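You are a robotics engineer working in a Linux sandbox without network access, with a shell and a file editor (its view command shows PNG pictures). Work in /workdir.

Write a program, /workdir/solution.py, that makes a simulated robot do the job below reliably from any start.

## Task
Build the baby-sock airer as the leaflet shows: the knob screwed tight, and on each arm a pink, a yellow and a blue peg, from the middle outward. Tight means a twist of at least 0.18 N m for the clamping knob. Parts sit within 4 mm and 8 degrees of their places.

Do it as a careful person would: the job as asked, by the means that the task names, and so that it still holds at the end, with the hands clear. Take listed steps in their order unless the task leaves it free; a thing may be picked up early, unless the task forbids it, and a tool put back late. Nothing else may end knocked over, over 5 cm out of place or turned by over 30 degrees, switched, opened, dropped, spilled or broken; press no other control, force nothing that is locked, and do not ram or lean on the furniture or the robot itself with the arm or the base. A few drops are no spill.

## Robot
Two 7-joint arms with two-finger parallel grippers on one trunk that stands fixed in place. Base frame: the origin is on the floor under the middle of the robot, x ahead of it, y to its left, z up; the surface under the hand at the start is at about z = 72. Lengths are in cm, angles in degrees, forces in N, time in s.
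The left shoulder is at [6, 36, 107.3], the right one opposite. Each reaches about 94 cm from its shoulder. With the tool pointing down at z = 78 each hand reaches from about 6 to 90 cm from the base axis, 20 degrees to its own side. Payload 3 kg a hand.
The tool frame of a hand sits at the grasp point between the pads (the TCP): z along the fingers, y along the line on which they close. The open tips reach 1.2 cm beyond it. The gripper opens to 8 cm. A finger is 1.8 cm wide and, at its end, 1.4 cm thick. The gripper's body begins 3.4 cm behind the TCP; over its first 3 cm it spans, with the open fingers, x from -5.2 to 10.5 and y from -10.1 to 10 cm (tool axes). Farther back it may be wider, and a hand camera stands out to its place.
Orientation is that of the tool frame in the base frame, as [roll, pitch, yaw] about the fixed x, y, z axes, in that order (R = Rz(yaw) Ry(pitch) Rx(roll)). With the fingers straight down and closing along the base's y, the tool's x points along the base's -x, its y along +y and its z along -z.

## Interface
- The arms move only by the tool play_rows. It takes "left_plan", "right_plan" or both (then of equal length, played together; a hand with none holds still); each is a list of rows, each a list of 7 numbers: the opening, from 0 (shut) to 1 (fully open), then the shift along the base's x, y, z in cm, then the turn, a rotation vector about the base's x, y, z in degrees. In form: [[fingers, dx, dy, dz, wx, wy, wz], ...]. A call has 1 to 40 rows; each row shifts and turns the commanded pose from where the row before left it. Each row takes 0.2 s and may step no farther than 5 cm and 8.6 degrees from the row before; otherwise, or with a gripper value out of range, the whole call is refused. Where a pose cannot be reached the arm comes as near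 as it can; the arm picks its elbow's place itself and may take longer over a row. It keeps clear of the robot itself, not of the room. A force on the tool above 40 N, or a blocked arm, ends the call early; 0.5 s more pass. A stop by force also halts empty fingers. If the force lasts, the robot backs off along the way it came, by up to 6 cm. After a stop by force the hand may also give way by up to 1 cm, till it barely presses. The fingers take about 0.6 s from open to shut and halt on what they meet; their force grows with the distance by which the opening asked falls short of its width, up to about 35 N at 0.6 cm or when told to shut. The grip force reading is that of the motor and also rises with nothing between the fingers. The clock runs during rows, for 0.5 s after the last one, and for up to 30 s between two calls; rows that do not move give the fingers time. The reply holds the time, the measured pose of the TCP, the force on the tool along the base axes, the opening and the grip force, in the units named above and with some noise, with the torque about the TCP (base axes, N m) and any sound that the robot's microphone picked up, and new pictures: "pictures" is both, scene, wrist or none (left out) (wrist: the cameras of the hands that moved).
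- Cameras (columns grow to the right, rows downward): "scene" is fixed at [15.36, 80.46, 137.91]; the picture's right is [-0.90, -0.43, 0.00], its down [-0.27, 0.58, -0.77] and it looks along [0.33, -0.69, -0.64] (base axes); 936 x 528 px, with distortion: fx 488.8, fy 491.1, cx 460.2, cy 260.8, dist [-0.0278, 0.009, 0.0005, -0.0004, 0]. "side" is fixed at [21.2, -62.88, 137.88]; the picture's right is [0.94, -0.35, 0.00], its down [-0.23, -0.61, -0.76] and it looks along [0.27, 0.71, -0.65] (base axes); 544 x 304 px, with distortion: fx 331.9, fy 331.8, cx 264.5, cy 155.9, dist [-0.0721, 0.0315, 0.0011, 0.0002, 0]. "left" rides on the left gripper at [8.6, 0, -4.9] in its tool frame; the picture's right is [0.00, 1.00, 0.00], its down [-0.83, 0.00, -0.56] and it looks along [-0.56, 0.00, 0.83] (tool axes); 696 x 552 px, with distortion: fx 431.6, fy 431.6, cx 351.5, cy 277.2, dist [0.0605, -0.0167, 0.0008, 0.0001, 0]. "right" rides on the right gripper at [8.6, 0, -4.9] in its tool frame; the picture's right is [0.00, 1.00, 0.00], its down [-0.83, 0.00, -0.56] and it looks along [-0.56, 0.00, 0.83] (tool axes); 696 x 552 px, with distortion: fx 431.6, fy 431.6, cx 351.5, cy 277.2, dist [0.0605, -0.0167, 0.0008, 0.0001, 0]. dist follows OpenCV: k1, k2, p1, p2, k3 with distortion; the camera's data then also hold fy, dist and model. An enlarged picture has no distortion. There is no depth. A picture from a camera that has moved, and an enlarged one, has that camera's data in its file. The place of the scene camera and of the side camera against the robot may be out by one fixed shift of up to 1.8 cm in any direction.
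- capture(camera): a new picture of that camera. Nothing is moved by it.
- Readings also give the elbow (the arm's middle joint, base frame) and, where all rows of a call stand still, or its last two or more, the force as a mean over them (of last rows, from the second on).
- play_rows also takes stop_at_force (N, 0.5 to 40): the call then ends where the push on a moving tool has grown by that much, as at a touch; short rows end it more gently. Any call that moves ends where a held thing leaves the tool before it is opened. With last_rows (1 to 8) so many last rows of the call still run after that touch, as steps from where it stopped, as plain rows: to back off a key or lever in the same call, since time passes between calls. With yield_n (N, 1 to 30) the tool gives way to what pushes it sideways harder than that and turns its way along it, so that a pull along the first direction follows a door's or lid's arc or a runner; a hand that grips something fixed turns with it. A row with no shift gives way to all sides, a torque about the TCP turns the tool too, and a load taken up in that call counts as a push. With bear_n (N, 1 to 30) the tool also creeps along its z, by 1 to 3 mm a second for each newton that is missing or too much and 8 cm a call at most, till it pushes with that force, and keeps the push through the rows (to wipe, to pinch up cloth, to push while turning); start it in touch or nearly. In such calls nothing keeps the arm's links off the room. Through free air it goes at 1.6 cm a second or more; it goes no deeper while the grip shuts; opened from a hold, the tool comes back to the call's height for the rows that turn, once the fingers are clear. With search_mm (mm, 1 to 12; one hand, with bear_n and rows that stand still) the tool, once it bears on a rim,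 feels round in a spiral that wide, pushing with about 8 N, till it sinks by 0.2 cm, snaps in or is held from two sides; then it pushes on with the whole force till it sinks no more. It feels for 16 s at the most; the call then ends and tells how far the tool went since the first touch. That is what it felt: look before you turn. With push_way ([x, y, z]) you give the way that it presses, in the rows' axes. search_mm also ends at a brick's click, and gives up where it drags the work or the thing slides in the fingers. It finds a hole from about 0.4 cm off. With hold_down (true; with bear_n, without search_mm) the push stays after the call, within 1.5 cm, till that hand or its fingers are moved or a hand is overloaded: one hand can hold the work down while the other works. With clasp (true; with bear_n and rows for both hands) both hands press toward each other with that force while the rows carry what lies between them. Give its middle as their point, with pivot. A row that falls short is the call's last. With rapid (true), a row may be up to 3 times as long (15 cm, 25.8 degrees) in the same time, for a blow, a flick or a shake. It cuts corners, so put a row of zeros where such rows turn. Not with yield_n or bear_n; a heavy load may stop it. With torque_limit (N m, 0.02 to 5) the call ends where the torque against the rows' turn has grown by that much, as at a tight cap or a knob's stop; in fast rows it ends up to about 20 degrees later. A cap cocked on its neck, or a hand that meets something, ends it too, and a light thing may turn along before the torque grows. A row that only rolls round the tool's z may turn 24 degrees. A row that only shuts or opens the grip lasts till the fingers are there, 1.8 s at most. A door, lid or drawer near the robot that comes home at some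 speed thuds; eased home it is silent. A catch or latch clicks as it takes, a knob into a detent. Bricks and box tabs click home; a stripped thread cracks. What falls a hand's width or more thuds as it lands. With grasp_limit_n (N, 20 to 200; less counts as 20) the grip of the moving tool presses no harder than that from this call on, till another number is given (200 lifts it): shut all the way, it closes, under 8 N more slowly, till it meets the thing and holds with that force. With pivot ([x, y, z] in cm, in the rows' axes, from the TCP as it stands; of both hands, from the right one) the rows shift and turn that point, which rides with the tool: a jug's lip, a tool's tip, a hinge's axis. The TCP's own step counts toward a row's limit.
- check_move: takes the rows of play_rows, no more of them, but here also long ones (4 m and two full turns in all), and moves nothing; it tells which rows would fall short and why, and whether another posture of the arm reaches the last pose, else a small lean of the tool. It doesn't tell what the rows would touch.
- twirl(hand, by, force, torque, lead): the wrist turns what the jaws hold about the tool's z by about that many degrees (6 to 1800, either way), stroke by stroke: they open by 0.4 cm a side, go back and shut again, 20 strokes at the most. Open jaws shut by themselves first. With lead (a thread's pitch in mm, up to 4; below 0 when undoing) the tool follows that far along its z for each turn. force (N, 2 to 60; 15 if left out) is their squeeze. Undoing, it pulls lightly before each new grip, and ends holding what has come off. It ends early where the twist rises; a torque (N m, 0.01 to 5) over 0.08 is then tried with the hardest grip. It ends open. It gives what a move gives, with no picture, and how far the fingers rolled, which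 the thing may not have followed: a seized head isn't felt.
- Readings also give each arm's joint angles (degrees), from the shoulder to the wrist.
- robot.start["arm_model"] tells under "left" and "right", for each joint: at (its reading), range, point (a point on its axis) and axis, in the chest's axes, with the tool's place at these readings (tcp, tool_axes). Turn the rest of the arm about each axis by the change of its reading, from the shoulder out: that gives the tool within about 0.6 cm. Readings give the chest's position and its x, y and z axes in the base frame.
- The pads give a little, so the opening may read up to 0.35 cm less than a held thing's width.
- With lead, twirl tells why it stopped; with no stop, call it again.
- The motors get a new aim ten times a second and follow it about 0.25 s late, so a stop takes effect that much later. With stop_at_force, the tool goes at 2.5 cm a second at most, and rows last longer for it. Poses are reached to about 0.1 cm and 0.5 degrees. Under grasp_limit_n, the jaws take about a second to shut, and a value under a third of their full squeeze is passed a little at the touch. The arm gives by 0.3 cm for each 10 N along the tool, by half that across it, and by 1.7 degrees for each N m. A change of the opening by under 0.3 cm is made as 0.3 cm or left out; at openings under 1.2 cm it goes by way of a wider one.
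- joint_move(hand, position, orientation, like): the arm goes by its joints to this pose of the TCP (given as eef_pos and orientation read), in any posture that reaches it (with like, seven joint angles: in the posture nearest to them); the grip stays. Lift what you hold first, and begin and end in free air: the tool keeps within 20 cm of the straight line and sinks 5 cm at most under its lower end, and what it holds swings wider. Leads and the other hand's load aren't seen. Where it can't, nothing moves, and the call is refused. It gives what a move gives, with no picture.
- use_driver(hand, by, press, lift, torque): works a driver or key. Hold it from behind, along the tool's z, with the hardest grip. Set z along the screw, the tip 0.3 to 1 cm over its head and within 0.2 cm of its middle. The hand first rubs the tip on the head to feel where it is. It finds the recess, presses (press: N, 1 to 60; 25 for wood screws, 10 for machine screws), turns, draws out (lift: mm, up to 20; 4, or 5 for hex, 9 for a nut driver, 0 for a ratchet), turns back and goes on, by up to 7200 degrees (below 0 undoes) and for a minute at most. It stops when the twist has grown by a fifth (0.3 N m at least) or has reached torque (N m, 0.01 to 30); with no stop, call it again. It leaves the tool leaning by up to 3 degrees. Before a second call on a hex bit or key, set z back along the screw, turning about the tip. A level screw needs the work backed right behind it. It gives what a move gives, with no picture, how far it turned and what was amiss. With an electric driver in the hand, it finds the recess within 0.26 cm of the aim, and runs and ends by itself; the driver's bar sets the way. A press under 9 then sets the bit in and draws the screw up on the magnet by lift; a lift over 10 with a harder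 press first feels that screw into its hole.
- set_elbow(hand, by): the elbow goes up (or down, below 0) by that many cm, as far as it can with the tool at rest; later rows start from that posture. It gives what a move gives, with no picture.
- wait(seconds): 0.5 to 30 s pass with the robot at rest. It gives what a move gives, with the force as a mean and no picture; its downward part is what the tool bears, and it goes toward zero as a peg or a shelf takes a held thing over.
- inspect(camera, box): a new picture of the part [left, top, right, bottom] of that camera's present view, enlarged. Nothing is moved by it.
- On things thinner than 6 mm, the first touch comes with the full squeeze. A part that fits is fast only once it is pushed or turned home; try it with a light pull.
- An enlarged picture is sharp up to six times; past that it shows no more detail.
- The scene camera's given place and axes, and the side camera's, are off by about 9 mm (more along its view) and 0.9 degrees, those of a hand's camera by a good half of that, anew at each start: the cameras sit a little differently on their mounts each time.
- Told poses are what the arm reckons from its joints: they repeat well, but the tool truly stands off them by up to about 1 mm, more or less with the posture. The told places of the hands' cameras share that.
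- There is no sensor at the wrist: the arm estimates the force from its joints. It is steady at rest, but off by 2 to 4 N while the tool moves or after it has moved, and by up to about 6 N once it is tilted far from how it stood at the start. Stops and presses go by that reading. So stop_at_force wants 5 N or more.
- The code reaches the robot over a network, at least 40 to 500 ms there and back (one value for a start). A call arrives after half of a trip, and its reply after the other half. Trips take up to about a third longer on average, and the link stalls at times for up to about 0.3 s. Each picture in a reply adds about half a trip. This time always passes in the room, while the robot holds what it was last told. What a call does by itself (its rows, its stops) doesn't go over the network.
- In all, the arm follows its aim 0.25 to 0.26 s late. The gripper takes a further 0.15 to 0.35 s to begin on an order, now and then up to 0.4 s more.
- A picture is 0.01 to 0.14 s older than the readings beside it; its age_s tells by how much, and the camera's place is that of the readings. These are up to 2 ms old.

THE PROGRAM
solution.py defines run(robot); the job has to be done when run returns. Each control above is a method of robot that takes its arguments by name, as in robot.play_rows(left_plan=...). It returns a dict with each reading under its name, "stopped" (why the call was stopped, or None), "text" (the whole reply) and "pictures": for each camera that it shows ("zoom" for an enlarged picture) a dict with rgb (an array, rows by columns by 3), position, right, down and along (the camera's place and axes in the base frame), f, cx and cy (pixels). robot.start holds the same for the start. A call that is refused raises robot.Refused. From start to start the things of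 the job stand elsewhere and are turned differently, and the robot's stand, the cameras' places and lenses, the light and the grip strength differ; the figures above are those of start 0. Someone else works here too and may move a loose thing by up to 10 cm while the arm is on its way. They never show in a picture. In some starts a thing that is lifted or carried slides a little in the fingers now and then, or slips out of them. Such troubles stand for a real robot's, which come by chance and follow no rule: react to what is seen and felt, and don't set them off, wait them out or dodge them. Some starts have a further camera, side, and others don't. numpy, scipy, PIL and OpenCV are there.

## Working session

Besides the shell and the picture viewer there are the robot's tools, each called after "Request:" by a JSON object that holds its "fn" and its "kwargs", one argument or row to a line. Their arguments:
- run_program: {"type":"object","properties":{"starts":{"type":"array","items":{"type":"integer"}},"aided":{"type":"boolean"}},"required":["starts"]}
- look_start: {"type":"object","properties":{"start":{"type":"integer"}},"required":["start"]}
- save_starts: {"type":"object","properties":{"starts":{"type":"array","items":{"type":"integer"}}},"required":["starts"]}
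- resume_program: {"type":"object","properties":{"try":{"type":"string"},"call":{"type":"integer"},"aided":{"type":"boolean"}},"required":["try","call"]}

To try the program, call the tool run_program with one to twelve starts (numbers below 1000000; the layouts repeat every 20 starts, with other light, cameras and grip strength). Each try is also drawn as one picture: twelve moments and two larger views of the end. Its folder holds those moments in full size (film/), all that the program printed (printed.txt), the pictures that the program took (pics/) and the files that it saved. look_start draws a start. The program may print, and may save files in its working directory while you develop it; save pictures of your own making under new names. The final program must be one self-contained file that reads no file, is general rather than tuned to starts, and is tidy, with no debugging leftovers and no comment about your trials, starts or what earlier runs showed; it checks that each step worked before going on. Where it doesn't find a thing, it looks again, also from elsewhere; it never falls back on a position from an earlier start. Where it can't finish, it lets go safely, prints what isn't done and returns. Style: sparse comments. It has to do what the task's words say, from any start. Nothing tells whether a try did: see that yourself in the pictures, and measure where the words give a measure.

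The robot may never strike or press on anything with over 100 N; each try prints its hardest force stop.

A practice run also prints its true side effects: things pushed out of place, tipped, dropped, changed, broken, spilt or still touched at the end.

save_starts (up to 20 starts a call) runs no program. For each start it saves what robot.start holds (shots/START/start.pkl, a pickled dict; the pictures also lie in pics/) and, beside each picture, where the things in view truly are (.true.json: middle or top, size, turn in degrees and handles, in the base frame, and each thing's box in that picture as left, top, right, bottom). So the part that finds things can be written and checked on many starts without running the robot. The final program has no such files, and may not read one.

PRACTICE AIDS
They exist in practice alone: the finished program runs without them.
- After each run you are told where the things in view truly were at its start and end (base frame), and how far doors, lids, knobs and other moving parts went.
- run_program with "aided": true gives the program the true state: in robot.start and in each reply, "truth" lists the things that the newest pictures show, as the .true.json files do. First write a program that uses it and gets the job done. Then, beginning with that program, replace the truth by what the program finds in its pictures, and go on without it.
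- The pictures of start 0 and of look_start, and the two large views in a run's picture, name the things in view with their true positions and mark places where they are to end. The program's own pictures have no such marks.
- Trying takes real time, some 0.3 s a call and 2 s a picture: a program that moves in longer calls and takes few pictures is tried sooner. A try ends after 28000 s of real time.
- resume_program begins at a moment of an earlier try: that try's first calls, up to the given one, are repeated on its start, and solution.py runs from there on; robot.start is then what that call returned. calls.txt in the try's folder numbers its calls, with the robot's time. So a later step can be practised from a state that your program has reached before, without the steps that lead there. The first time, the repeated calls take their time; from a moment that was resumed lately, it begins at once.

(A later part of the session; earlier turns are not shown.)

```bash
cd /workdir && cat src/50_hand.py src/60_parts.py
```

```text
# ------------------------------------------------------------------- hands

DOWN = np.diag([-1.0, 1.0, -1.0, 1.0])
CAMERA = shift(8.6, 0.0, -4.875) @ turn(y=-34.22) @ turn(z=90)
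ROW_SHIFT, ROW_TURN = 4.8, 8.3


class Setback(Exception):
    """A step did not work and has to be tried again."""


class Impasse(Exception):
    """The job cannot go on."""


def shell(x, y, z, spacing):
    axes = [np.linspace(a, b, int((b - a) / spacing) + 2) for a, b in (x, y, z)]
    points = np.array(list(itertools.product(*axes)))
    return points[((points == points.min(0)) | (points == points.max(0))).any(1)]


FINGER_POINTS = np.vstack([shell((-0.9, 0.9), (0, 1.45), (-0.6, 1.2), 0.5),
                           shell((-1.0, 1.0), (1.2, 2.1), (-1.5, -1.2), 0.8),
                           shell((-1.1, 1.1), (1.3, 2.65), (-3.4, -1.8), 0.8)])
BODY_BOXES = [((-2.1, 2.1), (-10.1, 10.1), (-7, -3.4)), ((-3.1, 3.1), (-10.5, 10.5), (-10.5, -7)),
              ((-5.2, -2.5), (-2.2, 2.2), (-8.8, -4.45)), ((3.0, 7.0), (-0.6, 0.6), (-10.3, -6.5)),
              ((6.8, 10.5), (-1.6, 1.6), (-8, -3.6)), ((-4.4, 4.4), (-9.8, 9.8), (-15, -10.8)),
              ((-5, 5), (-5, 5), (-28, -16))]
BODY_POINTS = np.vstack([shell(*box, 1.4 if box[2][1] > -10 else 2.4) for box in BODY_BOXES])
WRIST_POINTS = unit(shell((-1, 1), (-1, 1), (-1, 1), 0.4)) * (7.5, 7.5, 5.5)


def rows_between(start, goal, yaw=0.0, pace=ROW_SHIFT):
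    """Poses, a row apart, that also turn by yaw about the vertical on the way."""
    unturned = nudge(goal, np.r_[0, 0, 0, 0, 0, -yaw])
    step = gap(start, unturned)
    count = int(max(norm(step[:3]) / pace, norm(step[3:] + yaw * EZ) / ROW_TURN) * 1.01) + 1
    return [nudge(nudge(start, step * s), np.r_[0, 0, 0, 0, 0, yaw * s])
            for s in np.arange(1, count + 1) / count]


class Hand:
    def __init__(self, robot, name):
        self.robot, self.name = robot, name
        self.side = 1 if name == "left" else -1
        self.arm = Kinematics(robot.start["arm_model"][name], shift(*robot.start["chest position"]))
        self.mount, self.wood = np.eye(4), None
        self.other = self.holds = None
        self.read(robot.start)
        self.aim, self.opening = self.pose, min(self.width, 8.0)

    def read(self, reply):
        def reading(key):
            return np.array(reply[f"{self.name}_{key}"], float)

        self.pose = shift(*reading("eef_pos"))
        self.pose[:3, :3] = Rotation.from_euler("xyz", reading("orientation"), degrees=True).as_matrix()
        self.joints, self.force = reading("joint angles"), reading("ft_force")
        self.torque, self.width = reading("torque"), float(reading("gripper_width"))

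    def call(self, control, **arguments):
        try:
            reply = getattr(self.robot, control)(**arguments)
        except self.robot.Refused as refusal:
            raise Setback(f"the robot refused a move ({refusal})") from refusal
        for hand in (self, self.other):
            hand.read(reply)
            lag = gap(hand.pose, hand.aim)
            if norm(lag[:3]) > 0.3 or norm(lag[3:]) > 1.2 or (reply["stopped"] and hand is self):
                hand.aim = hand.pose
        dev_call(self, control, arguments, reply)  #DEV
        return reply

    def plan(self, poses):
        rows = []
        for pose in poses:
            rows.append([self.opening / 8, *map(float, gap(self.aim, pose))])
            self.aim = pose
        return {f"{self.name}_plan": rows}

    def follow(self, poses, **options):
        """Play the poses as rows; returns why that was stopped, or None."""
        for first in range(0, len(poses), 40):
            stopped = self.call("play_rows", **self.plan(poses[first:first + 40]), **options)["stopped"]
            if stopped:
                return stopped
        return None

    def route(self, goal, start=None):
        """A straight way to the goal that turns the way the wrist can."""
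        start = self.aim if start is None else start
        joints = self.arm.inverse(goal)[0][0]
        poses = self.arm.forward(np.linspace(self.joints, joints, 9))[0]
        poses[0], poses[-1] = start, goal
        yaw = sum(gap(a, b)[5] for a, b in zip(poses, poses[1:]))
        yaw = yaw if abs(yaw) > 90 else 0.0
        way = rows_between(start, goal, yaw)
        least = min(33, self.radius(start), self.radius(goal))
        if min(map(self.radius, way)) < least - 0.5:
            way = [self.at_radius(p, max(least, self.radius(p))) for p in rows_between(start, goal, yaw, 2.8)]
        return way

    def radius(self, pose):
        return norm(pose[:2, 3] - self.arm.shoulder[:2])

    def at_radius(self, pose, radius):
        return shift(*(pose[:2, 3] - self.arm.shoulder[:2]) * (radius / self.radius(pose) - 1)) @ pose

    def eased(self, height):
        """A pose above this one that is well within the arm's reach."""
        pose = self.at_radius(self.aim, np.clip(self.radius(self.aim), 36, 68))
        return shift(z=max(0, height - pose[2, 3])) @ pose

    def untwist(self):
        """Bring the elbow back up, where long turning has left it out to the side."""
        if abs(self.joints[2]) > 40:
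            with contextlib.suppress(Setback):
                self.call("set_elbow", hand=self.name, by=20)

    def crossing(self, pose):
        """The cost of working this far over on the other hand's side."""
        return max(0.0, -pose[1, 3] * self.side - 12) / 8

    def grip(self, opening):
        self.opening = float(np.clip(opening, 0, 8))
        self.follow([self.aim])

    def rise(self, height):
        self.follow([shift(z=z) @ self.aim for z in (0.6, 2, height - 0.5, height)])

    def jiggle(self):
        """Rub the held part round in a small spiral, bearing lightly on it."""
        spiral = zip(np.linspace(0.1, 0.5, 24), np.arange(24) * 0.8)
        low = shift(z=-0.17) @ self.aim
        self.follow([shift(r * np.cos(a), r * np.sin(a)) @ low for r, a in spiral] + [low])

    def fingers(self, pose=None):
        pose = self.pose if pose is None else pose
        return [(FINGER, pose @ turn(z=a) @ shift(y=self.width / 2)) for a in (0, 180)]

    def body(self, pose):
        """Points on the hand and on the wrist's joint, which stands out toward the elbow."""
        towards = unit(apply(inv(pose), self.arm.shoulder + 25 * EZ) * (1, 1, 0))
        return apply(pose, np.vstack([BODY_POINTS, WRIST_POINTS + 8.8 * towards - 20.7 * EZ]))

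    def look(self, points=None):
        """A picture from this hand, enlarged to frame the points."""
        lens = self.robot.start["pictures"][self.name]
        size = np.array(lens["rgb"].shape[1::-1])
        share = 1.0
        if points is not None:
            local = apply(inv(self.pose @ CAMERA @ self.mount), points)
            uv = local[:, :2] / np.maximum(local[:, 2:], 1) * lens["f"] + (lens["cx"], lens["cy"])
            low, high = np.clip(uv.min(0) - 30, 0, size), np.clip(uv.max(0) + 30, 0, size)
            share = max(0.3, *((high - low) / size))
        if share < 0.85:
            corner = np.clip((low + high - size * share) / 2, 0, size * (1 - share))
            box = [int(v) for v in (*corner, *(corner + size * share))]
            picture = self.robot.inspect(camera=self.name, box=box)["pictures"]["zoom"]
        else:
            picture = self.robot.capture(camera=self.name)["pictures"][self.name]
        view = View(picture, self.mount)
        self.pose = view.told @ inv(CAMERA)
        view.hand, view.width, view.fingers = self, self.width, self.fingers()
        dev_look(self, view, picture)  #DEV
        return view

    def viewpoint(self, target, distance, yaw=0.0, lean=30.0):
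        """The tool pose from which the camera faces the target."""
        camera = turn(z=yaw) @ turn(y=lean) @ DOWN @ CAMERA
        camera[:3, 3] = target - distance * unit(camera[:3, 2] - 0.1 * camera[:3, 1])
        return camera @ inv(CAMERA)


# ------------------------------------------------------------------- parts

class Kind:
    """What is known of a sort of part.

    sites: where the fingers can take it, as (point, width, how far beyond the
    TCP the point lies, [(bearing of the closing line, cost)]).
    height: how high it stands over the table when it is laid out.
    falls: how else it may come to lie.
    """

    def __init__(self, name, shape, colour, period, height, sites=(), falls=()):
        self.name, self.shape, self.colour = name, shape, colour
        self.period, self.height, self.sites, self.falls = period, height, sites, falls
        self.match = 0.55 if colour == "metal" else 0.66

    def yaws(self, period):
        size = (self.shape.high - self.shape.low)[:3 if period == 360 else 2].max()
        return np.arange(0, period, min(12, 80 / size)) if period else [0.0]

    def resting(self):
        """The poses in which it can lie on the plane z = 0, round the origin."""
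        for rest in (np.eye(4), *self.falls):
            pose = rest @ shift(*-self.shape.middle)
            pose = shift(z=-apply(pose, self.shape.points)[:, 2].min()) @ pose
            for yaw in self.yaws(self.period if abs(rest[2, 2]) > 0.99 else 360):
                yield turn(z=yaw) @ pose

    def grasps(self, leans):
        for point, width, depth, bearings in self.sites:
            for (bearing, cost), flip, lean in itertools.product(bearings, (0, 180), leans):
                pose = shift(*point) @ turn(z=bearing + flip) @ turn(y=lean) @ DOWN @ shift(z=-depth)
                yield pose, width, cost + 1.5 * (self.shape is ARM and flip > 0)


class Part:
    """A thing on the table; its pose is kept relative to what carries it."""

    def __init__(self, kind, pose):
        self.kind, self.shape, self.name = kind, kind.shape, kind.name
        self.carrier, self.local = None, pose
        self.seated = self.lost = False
        self.home, self.site, self.width, self.tried = pose, np.zeros(3), 0.0, []

    @property
    def pose(self):
        return self.carrier.pose @ self.local if self.carrier else self.local

    @pose.setter
    def pose(self, pose):
        self.local = inv(self.carrier.pose) @ pose if self.carrier else pose

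    @property
    def middle(self):
        return apply(self.pose, self.shape.middle)

    def attach(self, carrier):
        pose = self.pose
        self.carrier = carrier
        self.pose = pose

    def lose(self):
        self.attach(None)
        self.seated, self.lost = False, True


ANY_WAY = [(b, 0) for b in range(0, 180, 30)]
SQUARE = [(0, 0), (90, 0)]
PEG_WAYS = [(0, 0), (30, 1), (-30, 1), (50, 2), (-50, 2), (70, 3), (-70, 3), (90, 3)]
ARM_SITES = [((x, 0, 0.55), 2.8 if x > 1.85 else 1.8, 0.5, [(0, cost)])
             for x, cost in ((5.35, 0), (3.2, 3), (0.4, 5), (8.0, 5), (10.8, 9))]
KINDS = {kind.name: kind for kind in [
    Kind("foot", FOOT, "green", 90, 0),
    Kind("dish", DISH, "white", 0, TRAY_FLOOR, [((0, 0, 0.75), 5.4, 0.97, ANY_WAY)]),
    Kind("mast", MAST, "metal", 90, TRAY_FLOOR, [((0, 0, 13.75), 1.4, 0.3, SQUARE)], [turn(y=88)]),
    Kind("hub", HUB, "green", 90, TRAY_FLOOR, [((0, 0, 1.5), 5.9, 0.55, SQUARE)], [turn(y=90)]),
    Kind("arm", ARM, "white", 360, RAIL_TOP, ARM_SITES, [turn(x=90), turn(x=-90), turn(x=180)]),
    Kind("knob", KNOB, "green", 0, TRAY_FLOOR, [((0, 0, 1.35), 3.0, 0.55, ANY_WAY)], [turn(y=111), turn(y=180)]),
    *[Kind(f"{colour} peg", PEG, colour, 0, RACK_TOP, [((0, 0, 0.72), 2.2, 0.8, PEG_WAYS)],
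           [turn(y=85), turn(x=85), turn(x=180)]) for colour in SLOTS],
]}
NEEDED = {name: 4 if kind.shape in (ARM, PEG) else 1 for name, kind in KINDS.items()}
```

```bash
cd /workdir && sed -n 1,330p src/80_build.py
```

```text
# ---------------------------------------------------------------- building

class Joint:
    """How a part goes onto its support.

    seats: its possible final poses on the support. marks: heights over the seat
    at which it enters something, the first being where it first may touch.
    tip: the point of the part that has to be aimed.
    """

    def __init__(self, support, seats, marks, tip=(0, 0, 0), sight=0.8):
        self.support, self.seats, self.marks = support, seats, marks
        self.tip, self.sight = np.array(tip, float), sight
        self.seat, self.short, self.part = seats[0], 0.0, None

    def goal(self, height=0.0):
        return self.support.pose @ self.seat @ shift(z=height)

    def has(self, part):
        """Whether the part is in this joint, if only partly."""
        offset = apply(inv(self.goal()), part.pose[:3, 3])
        return norm(offset[:2]) < 0.8 and -1 < offset[2] < self.marks[0] + 0.3


SMALL_LEANS, ALL_LEANS = (0, 12, 22), (0, 12, 22, 32, 40, 47, 54, 65)
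Option = namedtuple("Option", "cost hand part grasp width joint seat short spare", defaults=[0.0, 1.3])


class Builder:
    def __init__(self, robot):
        self.hands = self.left, self.right = Hand(robot, "left"), Hand(robot, "right")
        self.left.other, self.right.other = self.right, self.left
        self.table = Table()
        self.busy, self.front = self.left, np.inf

    # -- moving about

    def move_both(self, goals):
        routes = [hand.route(goal) for hand, goal in zip(self.hands, goals)]
        count = max(map(len, routes)) + 1
        for first in range(0, count, 40):
            plans = {}
            for hand, route in zip(self.hands, routes):
                plans.update(hand.plan((route + [route[-1]] * count)[first:min(first + 40, count)]))
            if self.left.call("play_rows", **plans)["stopped"]:
                raise Setback("a hand was stopped on its way")

    def room_for(self, hand, pose, opening, without=(), touching=()):
        """The least spare room of the fingers and of the hand's body at this pose."""
        finger = FINGER_POINTS + EY * opening / 2
        fingers = apply(pose, np.vstack([finger, finger * [1, -1, 1]]))
        return min(self.table.clearance(fingers, [*without, *touching]),
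                   self.table.clearance(hand.body(pose), without) - 0.4)

    def headroom(self, hand, pose, without=()):
        """The least spare room of the hand's body as it comes down to this pose."""
        points = (hand.body(pose) + np.arange(1, 19)[:, None, None] * EZ).reshape(-1, 3)
        low = points[:, 2] <= max(self.table.height + 21, points[:, 2].min())
        return self.table.clearance(points[low], without)

    def is_free(self, hand, poses, margin):
        held = [hand.holds] if hand.holds else []
        for pose in poses:
            if self.room_for(hand, pose, max(hand.width, hand.opening), held) < margin:
                return False
            for part in held:
                if self.table.clearance(apply(pose @ part.local, part.shape.points[::3]), held) < margin:
                    return False
        return True

    def way_to(self, hand, goal):
        """Up, across and down, no higher than the things between demand."""
        start = hand.aim
        base, free = min(start[2, 3], goal[2, 3]), []
        for z in np.arange(base, max(base, self.table.height + 42) + 1, 2.0):
            over_start, over_goal = (shift(z=max(0, z - pose[2, 3])) @ pose for pose in (start, goal))
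            up = rows_between(start, over_start) if z > start[2, 3] + 0.01 else []
            down = rows_between(over_goal, goal, pace=3.0) if z > goal[2, 3] + 0.01 else []
            across = hand.route(over_goal, over_start)
            between = [nudge(a, gap(a, b) / 2) for a, b in zip([over_start] + across, across)]
            if self.is_free(hand, between + across[:-1], 1.8):
                free.append(up + across + down)
                if len(free) == 3 or hand.arm.reaches(across):
                    return free[0 if len(free) == 3 else -1]
        return free[0] if free else up + across + down

    def go(self, hand, goal, last=()):
        """Travel to the goal, and on through the poses last."""
        self.make_way(hand, goal)
        for _ in range(2):
            way = [*self.way_to(hand, goal), *last]
            before = way[-2] if len(way) > 1 else hand.aim
            way.insert(-1, nudge(before, gap(before, way[-1]) * 0.8))
            stopped = hand.follow(way)
            self.check_hold(hand)
            miss = gap(hand.pose, way[-1])
            if norm(miss[:3]) < 0.6 and norm(miss[3:]) < 2.5:
                return
            self.back_off(hand)
            if stopped:
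                break
        raise Setback(f"the {hand.name} hand did not get there ({stopped or 'out of reach'})")

    def intrusion(self, pose):
        """How far the hand reaches toward the leaflet, which leans back behind the foot."""
        x, _, z = (apply(pose, BODY_POINTS[::7]) - (self.front, 0, self.table.height)).T
        return np.max((x - 0.57 * z)[z < 29], initial=0)

    def back_off(self, hand):
        up = shift(z=max(0, self.table.height + 34 - hand.aim[2, 3])) @ hand.aim
        if hand.arm.reaches(up):
            hand.follow(rows_between(hand.aim, up))
        hand.follow(rows_between(hand.aim, hand.eased(up[2, 3])))
        self.check_hold(hand)
        hand.untwist()

    def park(self, hand, aside=50):
        goal = shift(40, aside * hand.side, self.table.height + 36) @ DOWN
        for _ in range(2):
            hand.follow(self.way_to(hand, goal))
            self.check_hold(hand)
            if norm(gap(hand.pose, goal)[:3]) < 3:
                return
            self.back_off(hand)

    def make_way(self, hand, goal):
        other = hand.other
        if (goal[1, 3] - other.pose[1, 3]) * hand.side < 40:
            aside = np.clip(goal[1, 3] * other.side + 48, 50, 66)
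            if other.pose[1, 3] * other.side < aside - 3:
                self.park(other, aside)

    def check_hold(self, hand):
        part = hand.holds
        if part and abs(hand.width - part.width) > 0.6:
            part.lose()
            hand.holds = None
            log("DROP", part.name, part.middle)  #DEV
            raise Setback(f"the {part.name} left the fingers")

    # -- looking

    def calibrate(self, hand, views, parts):
        """Find how the camera sits on the hand, from its fingers and from parts seen in all views."""
        mount, table = hand.mount, self.table
        pairs = [(view, marks, ()) for view in views for marks in FINGER_MARKS]
        pairs += [(view, p.shape, table.screens(view, p.shape, p.pose, [p])) for view in views for p in parts]
        first = 7 + 7 * len(views)
        poses = [table.standing(p.pose, p.kind.height) for p in parts]

        def placed(x):
            return [shift(z=x[6]) @ nudge(pose, step) for pose, step in zip(poses, x[first:].reshape(-1, 6))]

        def locate(x):
            seat, errors = nudge(mount, x[:6]), x[7:first].reshape(-1, 7)
            local = [inv(CAMERA @ seat) @ shift(y=side * (view.width / 2 + error[6]))
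                     for view, error in zip(views, errors) for side in (1, -1)]
            cameras = [inv(nudge(view.told @ seat, error)) for view, error in zip(views, errors)]
            return local + [camera @ pose for camera in cameras for pose in placed(x)]

        sigma = [0.5, 0.5, 0.7, 0.4, 0.4, 0.4, 0.1] + ([0.04] * 6 + [0.01]) * len(views)
        sigma += [0.4, 0.4, 0.03, 0.1, 0.1, 1] * len(parts)
        x, _, hits = solve(pairs, locate, sigma, 0.8 if parts else 0.5)
        hand.mount = nudge(mount, x[:6])
        for view in views:
            view.pose = view.told @ hand.mount
        for part, pose in zip(parts, placed(x)):
            part.pose = pose
        log("calibrate", hand.name, gap(np.eye(4), hand.mount), x[6:7], np.array([h.mean() if len(h) else 0 for h in hits]))  #DEV
        return table.height + x[6]

    def find_fingers(self, hand, view):
        """A first guess at the camera's seat, from where the fingers show."""
        field = edge_directions(view, 3.0)
        steps = np.arange(-1.2, 1.21, 0.08)
        offsets = np.float32(list(itertools.product(steps, steps, np.arange(-2.1, 2.11, 0.15))))
        scores = np.zeros(len(offsets))
        for marks, side in zip(FINGER_MARKS, (1, -1)):
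            local = inv(CAMERA) @ shift(y=side * view.width / 2)
            points = np.float32(apply(local, marks.points[::3]))
            along = view.pixels(points + 0.01 * marks.along[::3] @ local[:3, :3].T) - view.pixels(points)
            ny, nx = unit(along).T * [[-1], [1]]
            values = cv2.remap(field, np.float32(view.pixels(points - offsets[:, None])), None, cv2.INTER_NEAREST)
            scores += values.reshape(len(offsets), -1) @ np.c_[nx * nx - ny * ny, 2 * nx * ny].ravel()
        hand.mount = shift(*offsets[scores.argmax()])
        self.calibrate(hand, [view], [])

    def survey(self):
        """Calibrate the hands' cameras and find all the parts."""
        table = self.table
        views = {hand: [] for hand in self.hands}
        targets = {self.left: np.array([48, 30, table.height]), self.right: np.array([48, -20, table.height])}
        self.move_both([hand.viewpoint(targets[hand], 53, lean=29) for hand in self.hands])
        for hand in self.hands:
            view = hand.look()
            hand.wood = wood_tone(view)[0]
            self.find_fingers(hand, view)
            views[hand].append(view)
        table.take_stock(views[self.left] + views[self.right], 0.72)
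        marks = {self.left: table.named("dish") + table.named("hub"), self.right: table.named("arm")}
        targets.update({hand: np.mean([p.middle for p in parts], axis=0) for hand, parts in marks.items() if parts})
        for yaw, opening in ((65, 3.0), (-50, 7.0)):
            self.left.opening = self.right.opening = opening
            self.move_both([hand.viewpoint(targets[hand], distance, yaw, 10)
                            for hand, distance in zip(self.hands, (41, 34))])
            for hand in self.hands:
                views[hand].append(hand.look())
        table.height = np.mean([self.calibrate(hand, views[hand], marks[hand] + table.named("foot"))
                                for hand in self.hands])
        table.take_stock(views[self.left] + views[self.right], 0.62)
        table.find_tray(views[self.left])
        table.find_rack(views[self.right])
        for p in table.parts: log("part", p.name, p.middle, round(yaw_of(p.pose), 1), round(tilt_of(p.pose), 1))  #DEV
        self.complete_stock()
        self.front = table.named("foot")[0].middle[0] + 15

    def complete_stock(self):
        """Look from other places for whatever is missing, at last also for fallen parts."""
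        table = self.table
        for y, x in itertools.product((38, -25, 5, 55, -45), (42, 56)):
            if not table.missing():
                return
            log("NOTE missing", table.missing())  #DEV
            for hand, pose in self.lookouts(np.array([x, y, table.height]), 48, (29, 20))[:1]:
                views = [self.look_from(hand, pose)]
                table.take_stock(views, 0.62)
                if "mast" in table.missing():
                    table.find_tray(views)
                if any(KINDS[name].shape is PEG for name in table.missing()):
                    table.find_rack(views)
        while table.missing():
            kind = KINDS[table.missing()[0]]
            stand = table.rack if kind.shape in (ARM, PEG) else table.tray
            part = Part(kind, shift(48, 0, table.height) if stand is None else stand)
            part.lose()
            table.parts.append(part)
            self.find(part)

    def lookouts(self, target, distance, leans, hands=()):
        """Reachable poses from which a free hand sees the target, the easiest first."""
        found = []
        for hand in hands or [hand for hand in self.hands if not hand.holds]:
            poses = [hand.viewpoint(target, distance, yaw, lean) for yaw in range(-180, 180, 30) for lean in leans]
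            joints, costs = hand.arm.inverse(poses)
            for pose, wrist, cost in zip(poses, joints[:, 6], costs):
                if np.isinf(cost) or self.intrusion(pose):
                    continue
                if min(self.room_for(hand, pose, 8), self.headroom(hand, pose)) > 2:
                    hidden = hidden_by(self.table.solids(), target + square(2, 2), (pose @ CAMERA)[:3, 3]).mean()
                    cost += 4 * hidden + abs(wrist - hand.joints[6]) / 150 + hand.crossing(pose)
                    found.append((cost, hand, pose))
        return [entry[1:] for entry in sorted(found, key=lambda entry: entry[0])]

    def look_from(self, hand, pose, points=None):
        hand.opening = 8.0
        self.go(hand, pose)
        return hand.look(points)

    def look_around(self, hand, target, size):
        """Close pictures of the target from two sides."""
        views, frame = [], target + size * np.vstack([np.eye(3), -np.eye(3)])
        for _ in range(2):
            for _, pose in self.lookouts(target, 26, (0,), [hand]) + self.lookouts(target, 38, (0, 10), [hand]):
                if all(view.pose[:3, 2] @ (pose @ CAMERA)[:3, 2] < 0.8 for view in views):
                    views.append(self.look_from(hand, pose, frame))
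                    break
        return views

    def find(self, part, niches=()):
        """Look for a part that is not where it should be, ever farther from there."""
        table, shape = self.table, part.shape
        log("find", part.name, part.middle); dev_table(table, part, niches)  #DEV
        size = norm(shape.high - shape.low) / 2 + 4
        for step in ((0, 0), (0, 16), (0, -16), (-10, 0), (12, 0), (0, 36), (0, -36)):
            for hand, pose in self.lookouts(np.r_[part.middle[:2] + step, table.height + 3], 38, (29, 20))[:1]:
                above = self.look_from(hand, pose)
                guesses = table.suspects(above, part, [part.home, *niches])
                for _ in range(2):
                    if not guesses:
                        break
                    spots = np.array([apply(guess, shape.middle) for guess in guesses])
                    near = norm(spots - spots[0], axis=1) < size
                    views = [above] + self.look_around(hand, spots[0], size)
                    pose = table.identify(views, part, list(itertools.compress(guesses, near))[:8])
                    if pose is not None:
                        part.pose, part.lost = pose, False
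                        log("FOUND", part.name, part.middle, "tilt", round(tilt_of(pose)), "yaw", round(yaw_of(pose)))  #DEV
                        return
                    guesses = list(itertools.compress(guesses, ~near))
        raise Impasse(f"the {part.name} cannot be found")

    def overviews(self):
        """Pictures of the airer from above, one after the other."""
        top = apply(self.table.named("foot")[0].pose, STUD_TOP * EZ)
        for hand, pose in self.lookouts(top, 34, (29, 15))[:5:2]:
            yield self.look_from(hand, pose)

    def find_airer(self):
        return any(self.table.refit_airer(view) for view in self.overviews())

    def look_over(self, joints):
        """Check that each joint still has its peg; returns whether all do."""
        for view in self.overviews():
            joints = [j for j in joints if colour_share([view], j.part.kind.colour, apply(j.part.pose, PEG_FACE)) < 0.2]
            log("NOTE doubtful", [j.part.name for j in joints])  #DEV
            if not joints:
                return True
        for joint in joints:
            joint.part.lose()
            joint.part = None
        return False

    # -- taking and placing

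    def effort(self, hand, poses):
        """How awkward it is for the hand to come down to each pose, and its wrist angle there."""
        flat = poses.reshape(-1, 4, 4)
        joints, awkward = hand.arm.inverse(np.r_[flat, shift(z=7) @ flat])
        cost = awkward.reshape(2, -1).max(0)
        cost += [tilt_of(pose @ DOWN) / 20 + hand.crossing(pose) + self.intrusion(pose) for pose in flat]
        return cost.reshape(poses.shape[:-2]), joints[:len(flat), 6].reshape(poses.shape[:-2])

    def options(self, parts, joints, leans):
        """Ways to take one of the parts to one of the joints, the easiest first."""
        kind, found = parts[0].kind, []
        grasps, widths, costs = map(np.array, zip(*kind.grasps({*leans, *(-lean for lean in leans)})))
        places = [(joint, seat) for joint in joints for seat in joint.seats]
        starts = np.array([part.pose @ grasps for part in parts])
        ends = np.array([joint.support.pose @ seat @ grasps for joint, seat in places])
```

```bash
cd /workdir && sed -n 331,800p src/80_build.py
```

```text
        for hand in self.hands:
            (picks, wrists), (puts, end_wrists) = self.effort(hand, starts), self.effort(hand, ends)
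            for (p, part), (g, grasp) in itertools.product(enumerate(parts), enumerate(grasps)):
                cost = costs[g] + picks[p, g] + abs(wrists[p, g] - hand.joints[6]) / 200
                cost += 1.5 * (hand is not self.busy)
                cost += sum(3 * (norm(gap(starts[p, g], tried)[3:]) < 15) for tried in part.tried)
                totals = cost + puts[:, g] + np.abs(end_wrists[:, g] - wrists[p, g]) / 200
                found += [Option(total, hand, part, grasp, widths[g], *place) for total, place in zip(totals, places)
                          if np.isfinite(total) and tilt_of(starts[p, g] @ DOWN) < 55]
        return sorted(found, key=lambda option: option.cost)

    def with_room(self, options):
        """The first option that leaves room for the hand, if need be by letting go short of the seat."""
        rooms = {}

        def fits(hand, pose, opening, part, taking):
            key = hand, pose.tobytes()
            if key not in rooms:
                rooms[key] = (self.room_for(hand, pose, min(8, opening), [part] * (not taking), [part]) > 0.12
                              and self.headroom(hand, pose, [part]) > 1.1)
            return rooms[key]

        concessions = ((0, 1.3), (0, 0.7), (0.4, 1.0), (0.9, 1.0), (1.6, 0.7))
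        for (short, spare), option, back in itertools.product(concessions, options, (0, 0.12, 0.25)):
            hand, part = option.hand, option.part
            start = shift(z=back) @ part.pose @ option.grasp
            grasp = inv(part.pose) @ start
            end = shift(z=short) @ option.joint.support.pose @ option.seat @ grasp
            if fits(hand, start, option.width + spare, part, True) and fits(hand, end, option.width + 0.8, part, False):
                cost = option.cost + 3 * short + 2 * (1.3 - spare)
                return option._replace(grasp=grasp, short=short, spare=spare, cost=cost)
        return None

    def choose(self, parts, joints):
        """The next move, such that the parts and joints that remain pair off well too."""
        for leans in (SMALL_LEANS, ALL_LEANS):
            options = self.options(parts, joints, leans)
            pairs = [[self.with_room([o for o in options if o.part is part and o.joint is joint])
                      for joint in joints] for part in parts]
            rows, columns = linear_sum_assignment([[o.cost if o else 1e3 for o in row] for row in pairs])
            if all(pairs[r][c] for r, c in zip(rows, columns)):
                break
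        best = min(filter(None, (pairs[r][c] for r, c in zip(rows, columns))), key=lambda o: o.cost, default=None)
        if best: log("choose", best.part.name, best.hand.name, round(best.cost, 2), "lean", round(tilt_of(best.part.pose @ best.grasp @ DOWN)), round(tilt_of(best.grasp @ DOWN)), "yaw", round(yaw_of(best.grasp)), "site", best.grasp[:3, 3], "spare", best.spare, "short", best.short)  #DEV
        return best

    def take(self, option):
        table, hand, part, grasp, width = self.table, option.hand, option.part, option.grasp, option.width
        self.busy = hand
        self.make_way(hand, option.joint.goal())
        hand.opening = min(8.0, width + option.spare)
        hover = shift(z=7 if part.shape in (DISH, MAST) else 4)
        hanging = part.shape is PEG and tilt_of(part.pose) < 10
        part.tried.append(part.pose @ grasp)
        for _ in range(3):
            self.go(hand, hover @ part.pose @ grasp)
            corners = np.maximum(part.shape.corners * 2, [-9, -9, 0]) if hanging else part.shape.corners
            view = hand.look(apply(part.pose, corners))
            sigma = (0.3, 0.3, 0.15, 0.05, 0.05, 0.01) if hanging else (0.3, 0.3, 0.15, 0.7, 0.7, 1)
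            result = table.refit(view, part, sigma, square(1.4, 0.2))
            if result.share < min(0.6, part.kind.match):
                part.lose()
                raise Setback(f"the {part.name} is not where it was")
            moved = norm(apply(result.pose, part.shape.middle) - part.middle)
            part.pose = result.pose
            if moved < 0.6:
                break
        goal = part.pose @ grasp
        near = shift(z=hover[2, 3] - 2) @ goal
        stopped = hand.follow(rows_between(hand.aim, near, pace=0.5) + rows_between(near, goal, pace=0.5), stop_at_force=8)
        miss = gap(hand.pose, goal)
        log("  grasp miss", miss)  #DEV
        if norm(miss[:3]) > 0.35:
            hand.follow(rows_between(hand.aim, hover @ goal, pace=2))
            raise Setback(f"the fingers did not get round the {part.name} ({stopped})")
        hand.grip(0)
        if abs(hand.width + 0.1 - width) > 0.35:
            hand.grip(width + option.spare)
            hand.follow(rows_between(hand.aim, hover @ goal, pace=2))
            part.lose()
            raise Setback(f"the fingers missed the {part.name}")
        part.home = part.pose
        part.site = min((site[0] for site in part.kind.sites), key=lambda point: norm(point - grasp[:3, 3]))
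        part.attach(hand)
        part.local = shift(y=-apply(part.local, part.site)[1]) @ part.local
        hand.holds, part.width = part, hand.width
        draw = 7.5 if hanging else 3.0 if part.shape is MAST else 2.4
        hand.follow([shift(z=z) @ hand.aim for z in (0.3, *np.arange(1.0, draw + 1, 1.3))])
        self.check_hold(hand)

    def check_grasp(self, hand, view):
        """Measure how the held part sits in the fingers; it may have slid between the pads."""
        part, axes = hand.holds, hand.pose[:3, :3]
        swung = [nudge(part.pose, np.r_[0, 0, 0, angle * axes[:, 1]], apply(hand.pose, 0.5 * EZ))
                 for angle in range(-30, 31, 3)]
        slid = square(1.5, 0.15)[:, [0, 2, 1]] @ axes.T
        sigma = (0.2, 0.2, 0.2, 3, 3, 12) if part.shape is PEG else (0.12, 0.12, 0.15, 1.5, 1.5, 1.5)
        held = self.table.refit(view, part, sigma, slid, swung, part.site)
        if held.share > part.kind.match:
            part.pose = held.pose
        return held.share > part.kind.match

    def check_support(self, view, joint):
        support, seat = joint.support, joint.seat[:3, 3]
        swung = [nudge(support.pose, np.r_[0, 0, 0, 0, 0, angle], apply(support.pose, seat)) for angle in (-3, 3)]
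        base = self.table.refit(view, support, (0.2, 0.2, 0.12, 1, 1, 1.5), square(1, 0.2, (0, -0.2, 0.2)), swung, seat)
        if base.share > support.kind.match:
            support.pose = base.pose
        return base.share > support.kind.match

    def sight(self, hand, joint):
        """Bring the held part to its joint, and measure both; returns whether the joint was there."""
        part = hand.holds
        held = found = False
        for pose in self.vantages(hand, joint)[:3]:
            self.go(hand, shift(z=1.5) @ pose, [pose])
            target = apply(joint.goal(joint.marks[0]), joint.tip)
            view = hand.look(np.vstack([apply(part.pose, part.shape.corners), target + square(2.5, 2.5)]))
            held |= self.check_grasp(hand, view)
            found |= self.check_support(view, joint)
            if held and found:
                break
        return found

    def aim_at(self, hand, joint, height):
        """The pose to ask of the tool for the part to be this high over its seat."""
        return nudge(hand.aim, gap(hand.pose, joint.goal(height) @ inv(hand.holds.local)))

    def tip_error(self, hand, joint):
        return apply(inv(joint.goal()) @ hand.holds.pose, joint.tip) - joint.tip

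    def lower(self, hand, joint, end, force=5):
        """Lower the part along the joint's axis, slowly where it enters something."""
        height = self.tip_error(hand, joint)[2]
        poses = []
        while height > end:
            slow = [mark + 0.25 for mark in (*joint.marks, 0) if height > mark - 0.25]
            height = max(end, height - 0.5, min(height - 0.15, max(slow, default=height)))
            poses.append(self.aim_at(hand, joint, height))
        hand.follow(poses or [hand.aim], stop_at_force=force)
        self.check_hold(hand)
        log("  lower", self.tip_error(hand, joint), hand.force)  #DEV
        return self.tip_error(hand, joint)[2]

    def vantages(self, hand, joint):
        """Poses near the joint from which the camera sees it past the held part, the best first."""
        part, support, table = hand.holds, joint.support, self.table
        over = joint.goal(joint.marks[0] + joint.sight) @ inv(part.local)
        side = unit(over[:3, 1] * (1, 1, 0))
        near = norm((support.shape.points - joint.seat[:3, 3])[:, :2], axis=1) < 3.5
        view, ranked = View(hand.robot.start["pictures"][hand.name]), []
        for x, y, z in itertools.product((0, 3, 6.3, 9), (0, 4.5, -4.5), (0, 3)):
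            offset = x * np.cross(side, EZ) + y * side + z * EZ
            pose = shift(*offset) @ over
            if not offset.any() or (self.is_free(hand, [pose], 0.7) and not self.intrusion(pose)):
                view.pose = pose @ CAMERA @ hand.mount
                screens = [(part.shape, pose @ part.local), *hand.fingers(pose),
                           *table.screens(view, support.shape, support.pose, [part, support])]
                seen = near[Trace(view, support.shape, inv(view.pose) @ support.pose, screens).index].sum()
                ranked.append((norm(offset) - min(seen, 70) / 3, pose))
        ranked.sort(key=lambda entry: entry[0])
        poses = [pose for _, pose in ranked]
        return list(itertools.compress(poses, np.isfinite(hand.arm.inverse(poses)[1]))) or [over]

    def line_up(self, hand, joint):
        for height in (0.55, 0.42, 0.3):
            error = self.tip_error(hand, joint)
            way = rows_between(hand.aim, self.aim_at(hand, joint, error[2]), pace=3) if norm(error[:2]) > 1 else []
            goal = self.aim_at(hand, joint, joint.marks[0] + height)
            hand.follow(way + rows_between(way[-1] if way else hand.aim, goal, pace=1.5))
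            self.check_hold(hand)
            log("  line up", self.tip_error(hand, joint))  #DEV
            if norm(self.tip_error(hand, joint)[:2]) < 0.07:
                break

    def insert(self, hand, joint):
        """Lower the held part until it is seated, or until its support guides it the rest of the way."""
        part = hand.holds
        rest = THREAD if part.shape is KNOB else joint.short
        end = rest + (0.05 if part.shape is PEG else -0.15)
        for _ in range(4):
            if not self.sight(hand, joint):
                self.find_airer()
                continue
            self.line_up(hand, joint)
            force = 5
            for _ in range(4):
                height = self.lower(hand, joint, end, force)
                if height < rest + 0.25:
                    return
                if part.shape is PEG and height < PEG_NECK + 0.4:
                    log("JIGGLE", _)  #DEV
                    hand.jiggle()
                elif force == 5:
                    force = 7
                else:
                    break
            else:
                # A peg that still stands on its neck often drops in once it is let go.
                return
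            hand.follow(rows_between(hand.aim, self.aim_at(hand, joint, joint.marks[0] + joint.sight), pace=1.0))
            self.check_hold(hand)
        raise Setback(f"the {part.name} does not go in")

    def let_go(self, hand, support):
        part, hand.holds = hand.holds, None
        part.attach(support)
        hand.grip(part.width + 0.95)
        return part

    def set_down(self, hand, place):
        """Lay the held part down at this pose, or else on what is under it."""
        goal = place @ inv(hand.holds.local)
        with contextlib.suppress(Setback):
            self.go(hand, shift(z=8) @ goal)
        if hand.holds:
            low = shift(z=goal[2, 3] - hand.aim[2, 3]) @ hand.aim
            hand.follow(rows_between(hand.aim, low, pace=0.5), stop_at_force=6)
            self.let_go(hand, None).lose()
            hand.rise(6)

    def standoff(self, hand, part, joint):
        """How high the part stands over its seat in a new picture (inf: it is not there)."""
        part.local = joint.seat
        view = hand.look(np.vstack([apply(part.pose, part.shape.corners), joint.goal()[:3, 3] + square(3, 3)]))
        if part.shape is PEG:
            self.check_support(view, joint)
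            result = self.table.refit_peg(view, part)
        else:
            sagging = [part.pose @ turn(y=a) for a in (2, 4, 6, -2) if part.shape is ARM]
            offsets = square(0.6, 0.2, np.arange(0, joint.marks[0], 0.2))
            result = self.table.refit(view, part, (0.15, 0.15, 0.1, 3, 3, 3), offsets, sagging, np.zeros(3))
        offset = gap(np.eye(4), inv(joint.goal()) @ result.pose)
        log("  seated", offset, round(result.share, 2))  #DEV
        if result.share < 0.55:
            return np.inf
        part.pose = result.pose
        return offset[2]

    def release(self, hand, joint):
        part = self.let_go(hand, joint.support)
        hand.rise(7 if part.shape in (DISH, MAST, HUB) else 4)
        height = self.standoff(hand, part, joint)
        if np.isinf(height):
            part.lose()
        if height > 0.35:
            part.attach(None)
            raise Setback(f"the {part.name} is not in its place")

    def twirl(self, hand, way, most):
        """Turn the knob until something stops it; returns how far, and why."""
        rolled, why = 0.0, ""
        for _ in range(8):
            limit = {"torque": TIGHT} if way > 0 else {}
            reply = hand.call("twirl", hand=hand.name, by=way * float(np.clip(most - rolled, 90, 1300)),
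                              force=30, lead=way * PITCH, **limit)
            hand.aim, hand.opening = hand.pose, hand.width
            rolled, why = rolled + abs(reply.get("fingers rolled", 0)), reply["stopped"] or ""
            if "torque asked" in why or rolled > most - 30:
                break
        return rolled, why

    def screw(self, hand, joint):
        """Turn the knob down its stud until it clamps the arms; undo it if it binds early."""
        part = self.let_go(hand, joint.support)
        (point, _, depth, _), axis = part.kind.sites[0], joint.goal(THREAD)
        upright = axis @ shift(*point) @ turn(z=yaw_of(inv(axis) @ hand.pose @ DOWN)) @ DOWN @ shift(z=-depth)
        hand.follow(rows_between(hand.aim, upright) + [upright])
        full = 3600 * THREAD / PITCH
        rolled, why = self.twirl(hand, 1, 2 * full)
        home = self.standoff(hand, part, joint) < 0.3 or abs(rolled - full) < 300
        if not home:
            self.twirl(hand, -1, min(rolled, full) + 180)
            hand.grip(part.width + 0.95)
        hand.rise(6)
        hand.untwist()
        if not home:
            part.lose()
            raise Setback("the knob does not take the thread")
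        if "torque asked" not in why:
            raise Impasse("the knob is screwed down but does not tighten")

    def restage(self, part, joints):
        """Lay a part that no hand can take to its place where and how one can."""
        table, found = self.table, part.pose
        dev_table(table, part)  #DEV
        lying = shift(*-part.middle[:2], TRAY_FLOOR - apply(found, part.shape.points)[:, 2].min()) @ found
        ground, reach = Part(part.kind, np.eye(4)), norm(part.shape.high - part.shape.low) / 2 + 1
        spots = [spot for spot in np.array([47, 0, table.height]) + square(50, 10) if abs(spot[0] - 47) < 11
                 and table.clearance(spot + square(reach, 0.5, (1, 2, 6, 15)), [part]) > 0.4]
        for spot in sorted(spots, key=lambda spot: norm(spot - part.middle)):
            for place in turned(shift(*spot), 6):
                part.pose = place @ lying
                onward = self.choose([part], joints)
                part.pose = found
                option = onward and self.choose([part], [Joint(ground, [place @ lying], [0])])
                if option:
                    log("NOTE restage", spot)  #DEV
                    self.take(option)
                    self.set_down(option.hand, option.seat)
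                    return
        raise Impasse(f"no hand can take the {part.name} to its place")

    def mount(self, name, joints):
        """Put one part of this name into one of the joints."""
        log("=====", name)  #DEV
        parts = [part for part in self.table.named(name) if not part.seated]
        niches = [joint.goal(height) for joint in joints for height in (0, *joint.marks)]
        trouble = f"the {name} cannot be brought to its place"
        for _ in range(9):
            try:
                for part in parts:
                    if part.lost:
                        self.find(part, niches)
                begun = [([part], [joint]) for part in parts for joint in joints if joint.has(part)]
                option = self.choose(*(begun[0] if begun else (parts, joints)))
                if not option:
                    self.restage(parts[0], joints)
                    continue
                hand, part, joint = option.hand, option.part, option.joint
                joint.seat, joint.short = option.seat, option.short
                self.take(option)
                self.insert(hand, joint)
                (self.screw if part.shape is KNOB else self.release)(hand, joint)
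                part.seated, joint.part = True, part
                return
            except Setback as why:
                log("SETBACK", why)  #DEV
                trouble = why
                if self.busy.holds:
                    self.set_down(self.busy, self.busy.holds.home)
        raise Impasse(trouble)

    def fill(self, name, *joints):
        while not all(joint.part for joint in joints):
            self.mount(name, [joint for joint in joints if not joint.part])
        return [joint.part for joint in joints]

    def build(self):
        self.survey()
        foot = self.table.named("foot")[0]
        self.fill("dish", Joint(foot, turned(shift(z=FOOT_TOP), 8), [SOCKET_TOP - FOOT_TOP], sight=9))
        foot.seated = True
        socket = Joint(foot, turned(shift(z=SOCKET_FLOOR), 4), [SOCKET_TOP - SOCKET_FLOOR])
        mast, = self.fill("mast", socket)
        spigot = Joint(mast, turned(shift(z=COLLAR_TOP), 4), [STUD_TOP - COLLAR_TOP, SPIGOT_TOP - COLLAR_TOP], sight=3)
        hub, = self.fill("hub", spigot)
        mortises = [Joint(hub, [seat @ shift(x=MORTISE)], [2.0], (0, 0, -2), sight=1.5)
                    for seat in turned(shift(z=HUB_TOP), 4)]
        arms = self.fill("arm", *mortises)
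        clamp = COLLAR_TOP + HUB_TOP + ARM_TOP
        self.fill("knob", Joint(mast, turned(shift(z=clamp), 6), [STUD_TOP - clamp, THREAD], sight=3))
        # The knob draws the parts flat onto their seats, and may turn the foot a little.
        for joint in (socket, spigot, *mortises):
            joint.part.local = joint.seat @ turn(z=yaw_of(inv(joint.seat) @ joint.part.local))
        self.find_airer()
        slots = {colour: [Joint(arm, turned(shift(x, 0, ARM_TOP), 2), [PEG_TIP, PEG_NECK], (0, 0, -PEG_TIP))
                          for arm in arms] for colour, x in SLOTS.items()}
        for _ in range(3):
            for colour, joints in slots.items():
                self.fill(f"{colour} peg", *joints)
            if self.look_over(sum(slots.values(), [])):
                return
        raise Impasse("not all pegs stay in their slots")

    def withdraw(self):
        for hand in (self.busy, self.busy.other):
            with contextlib.suppress(Setback):
                if hand.holds:
                    self.set_down(hand, hand.holds.home)
                self.park(hand)

    def undone(self):
        left = {name: count - sum(part.seated for part in self.table.named(name)) for name, count in NEEDED.items()}
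        return ", ".join(f"{count} x {name}" for name, count in left.items() if count and name != "foot")


def run(robot):
    builder = Builder(robot)
    try:
        builder.build()
    except (Setback, Impasse) as why:
        print(f"Not finished: {why}. Still to be fitted: {builder.undone()}.")
        log("NOTE Not finished:", why)  #DEV
    finally:
        builder.withdraw()
    dev_end(builder)  #DEV
```

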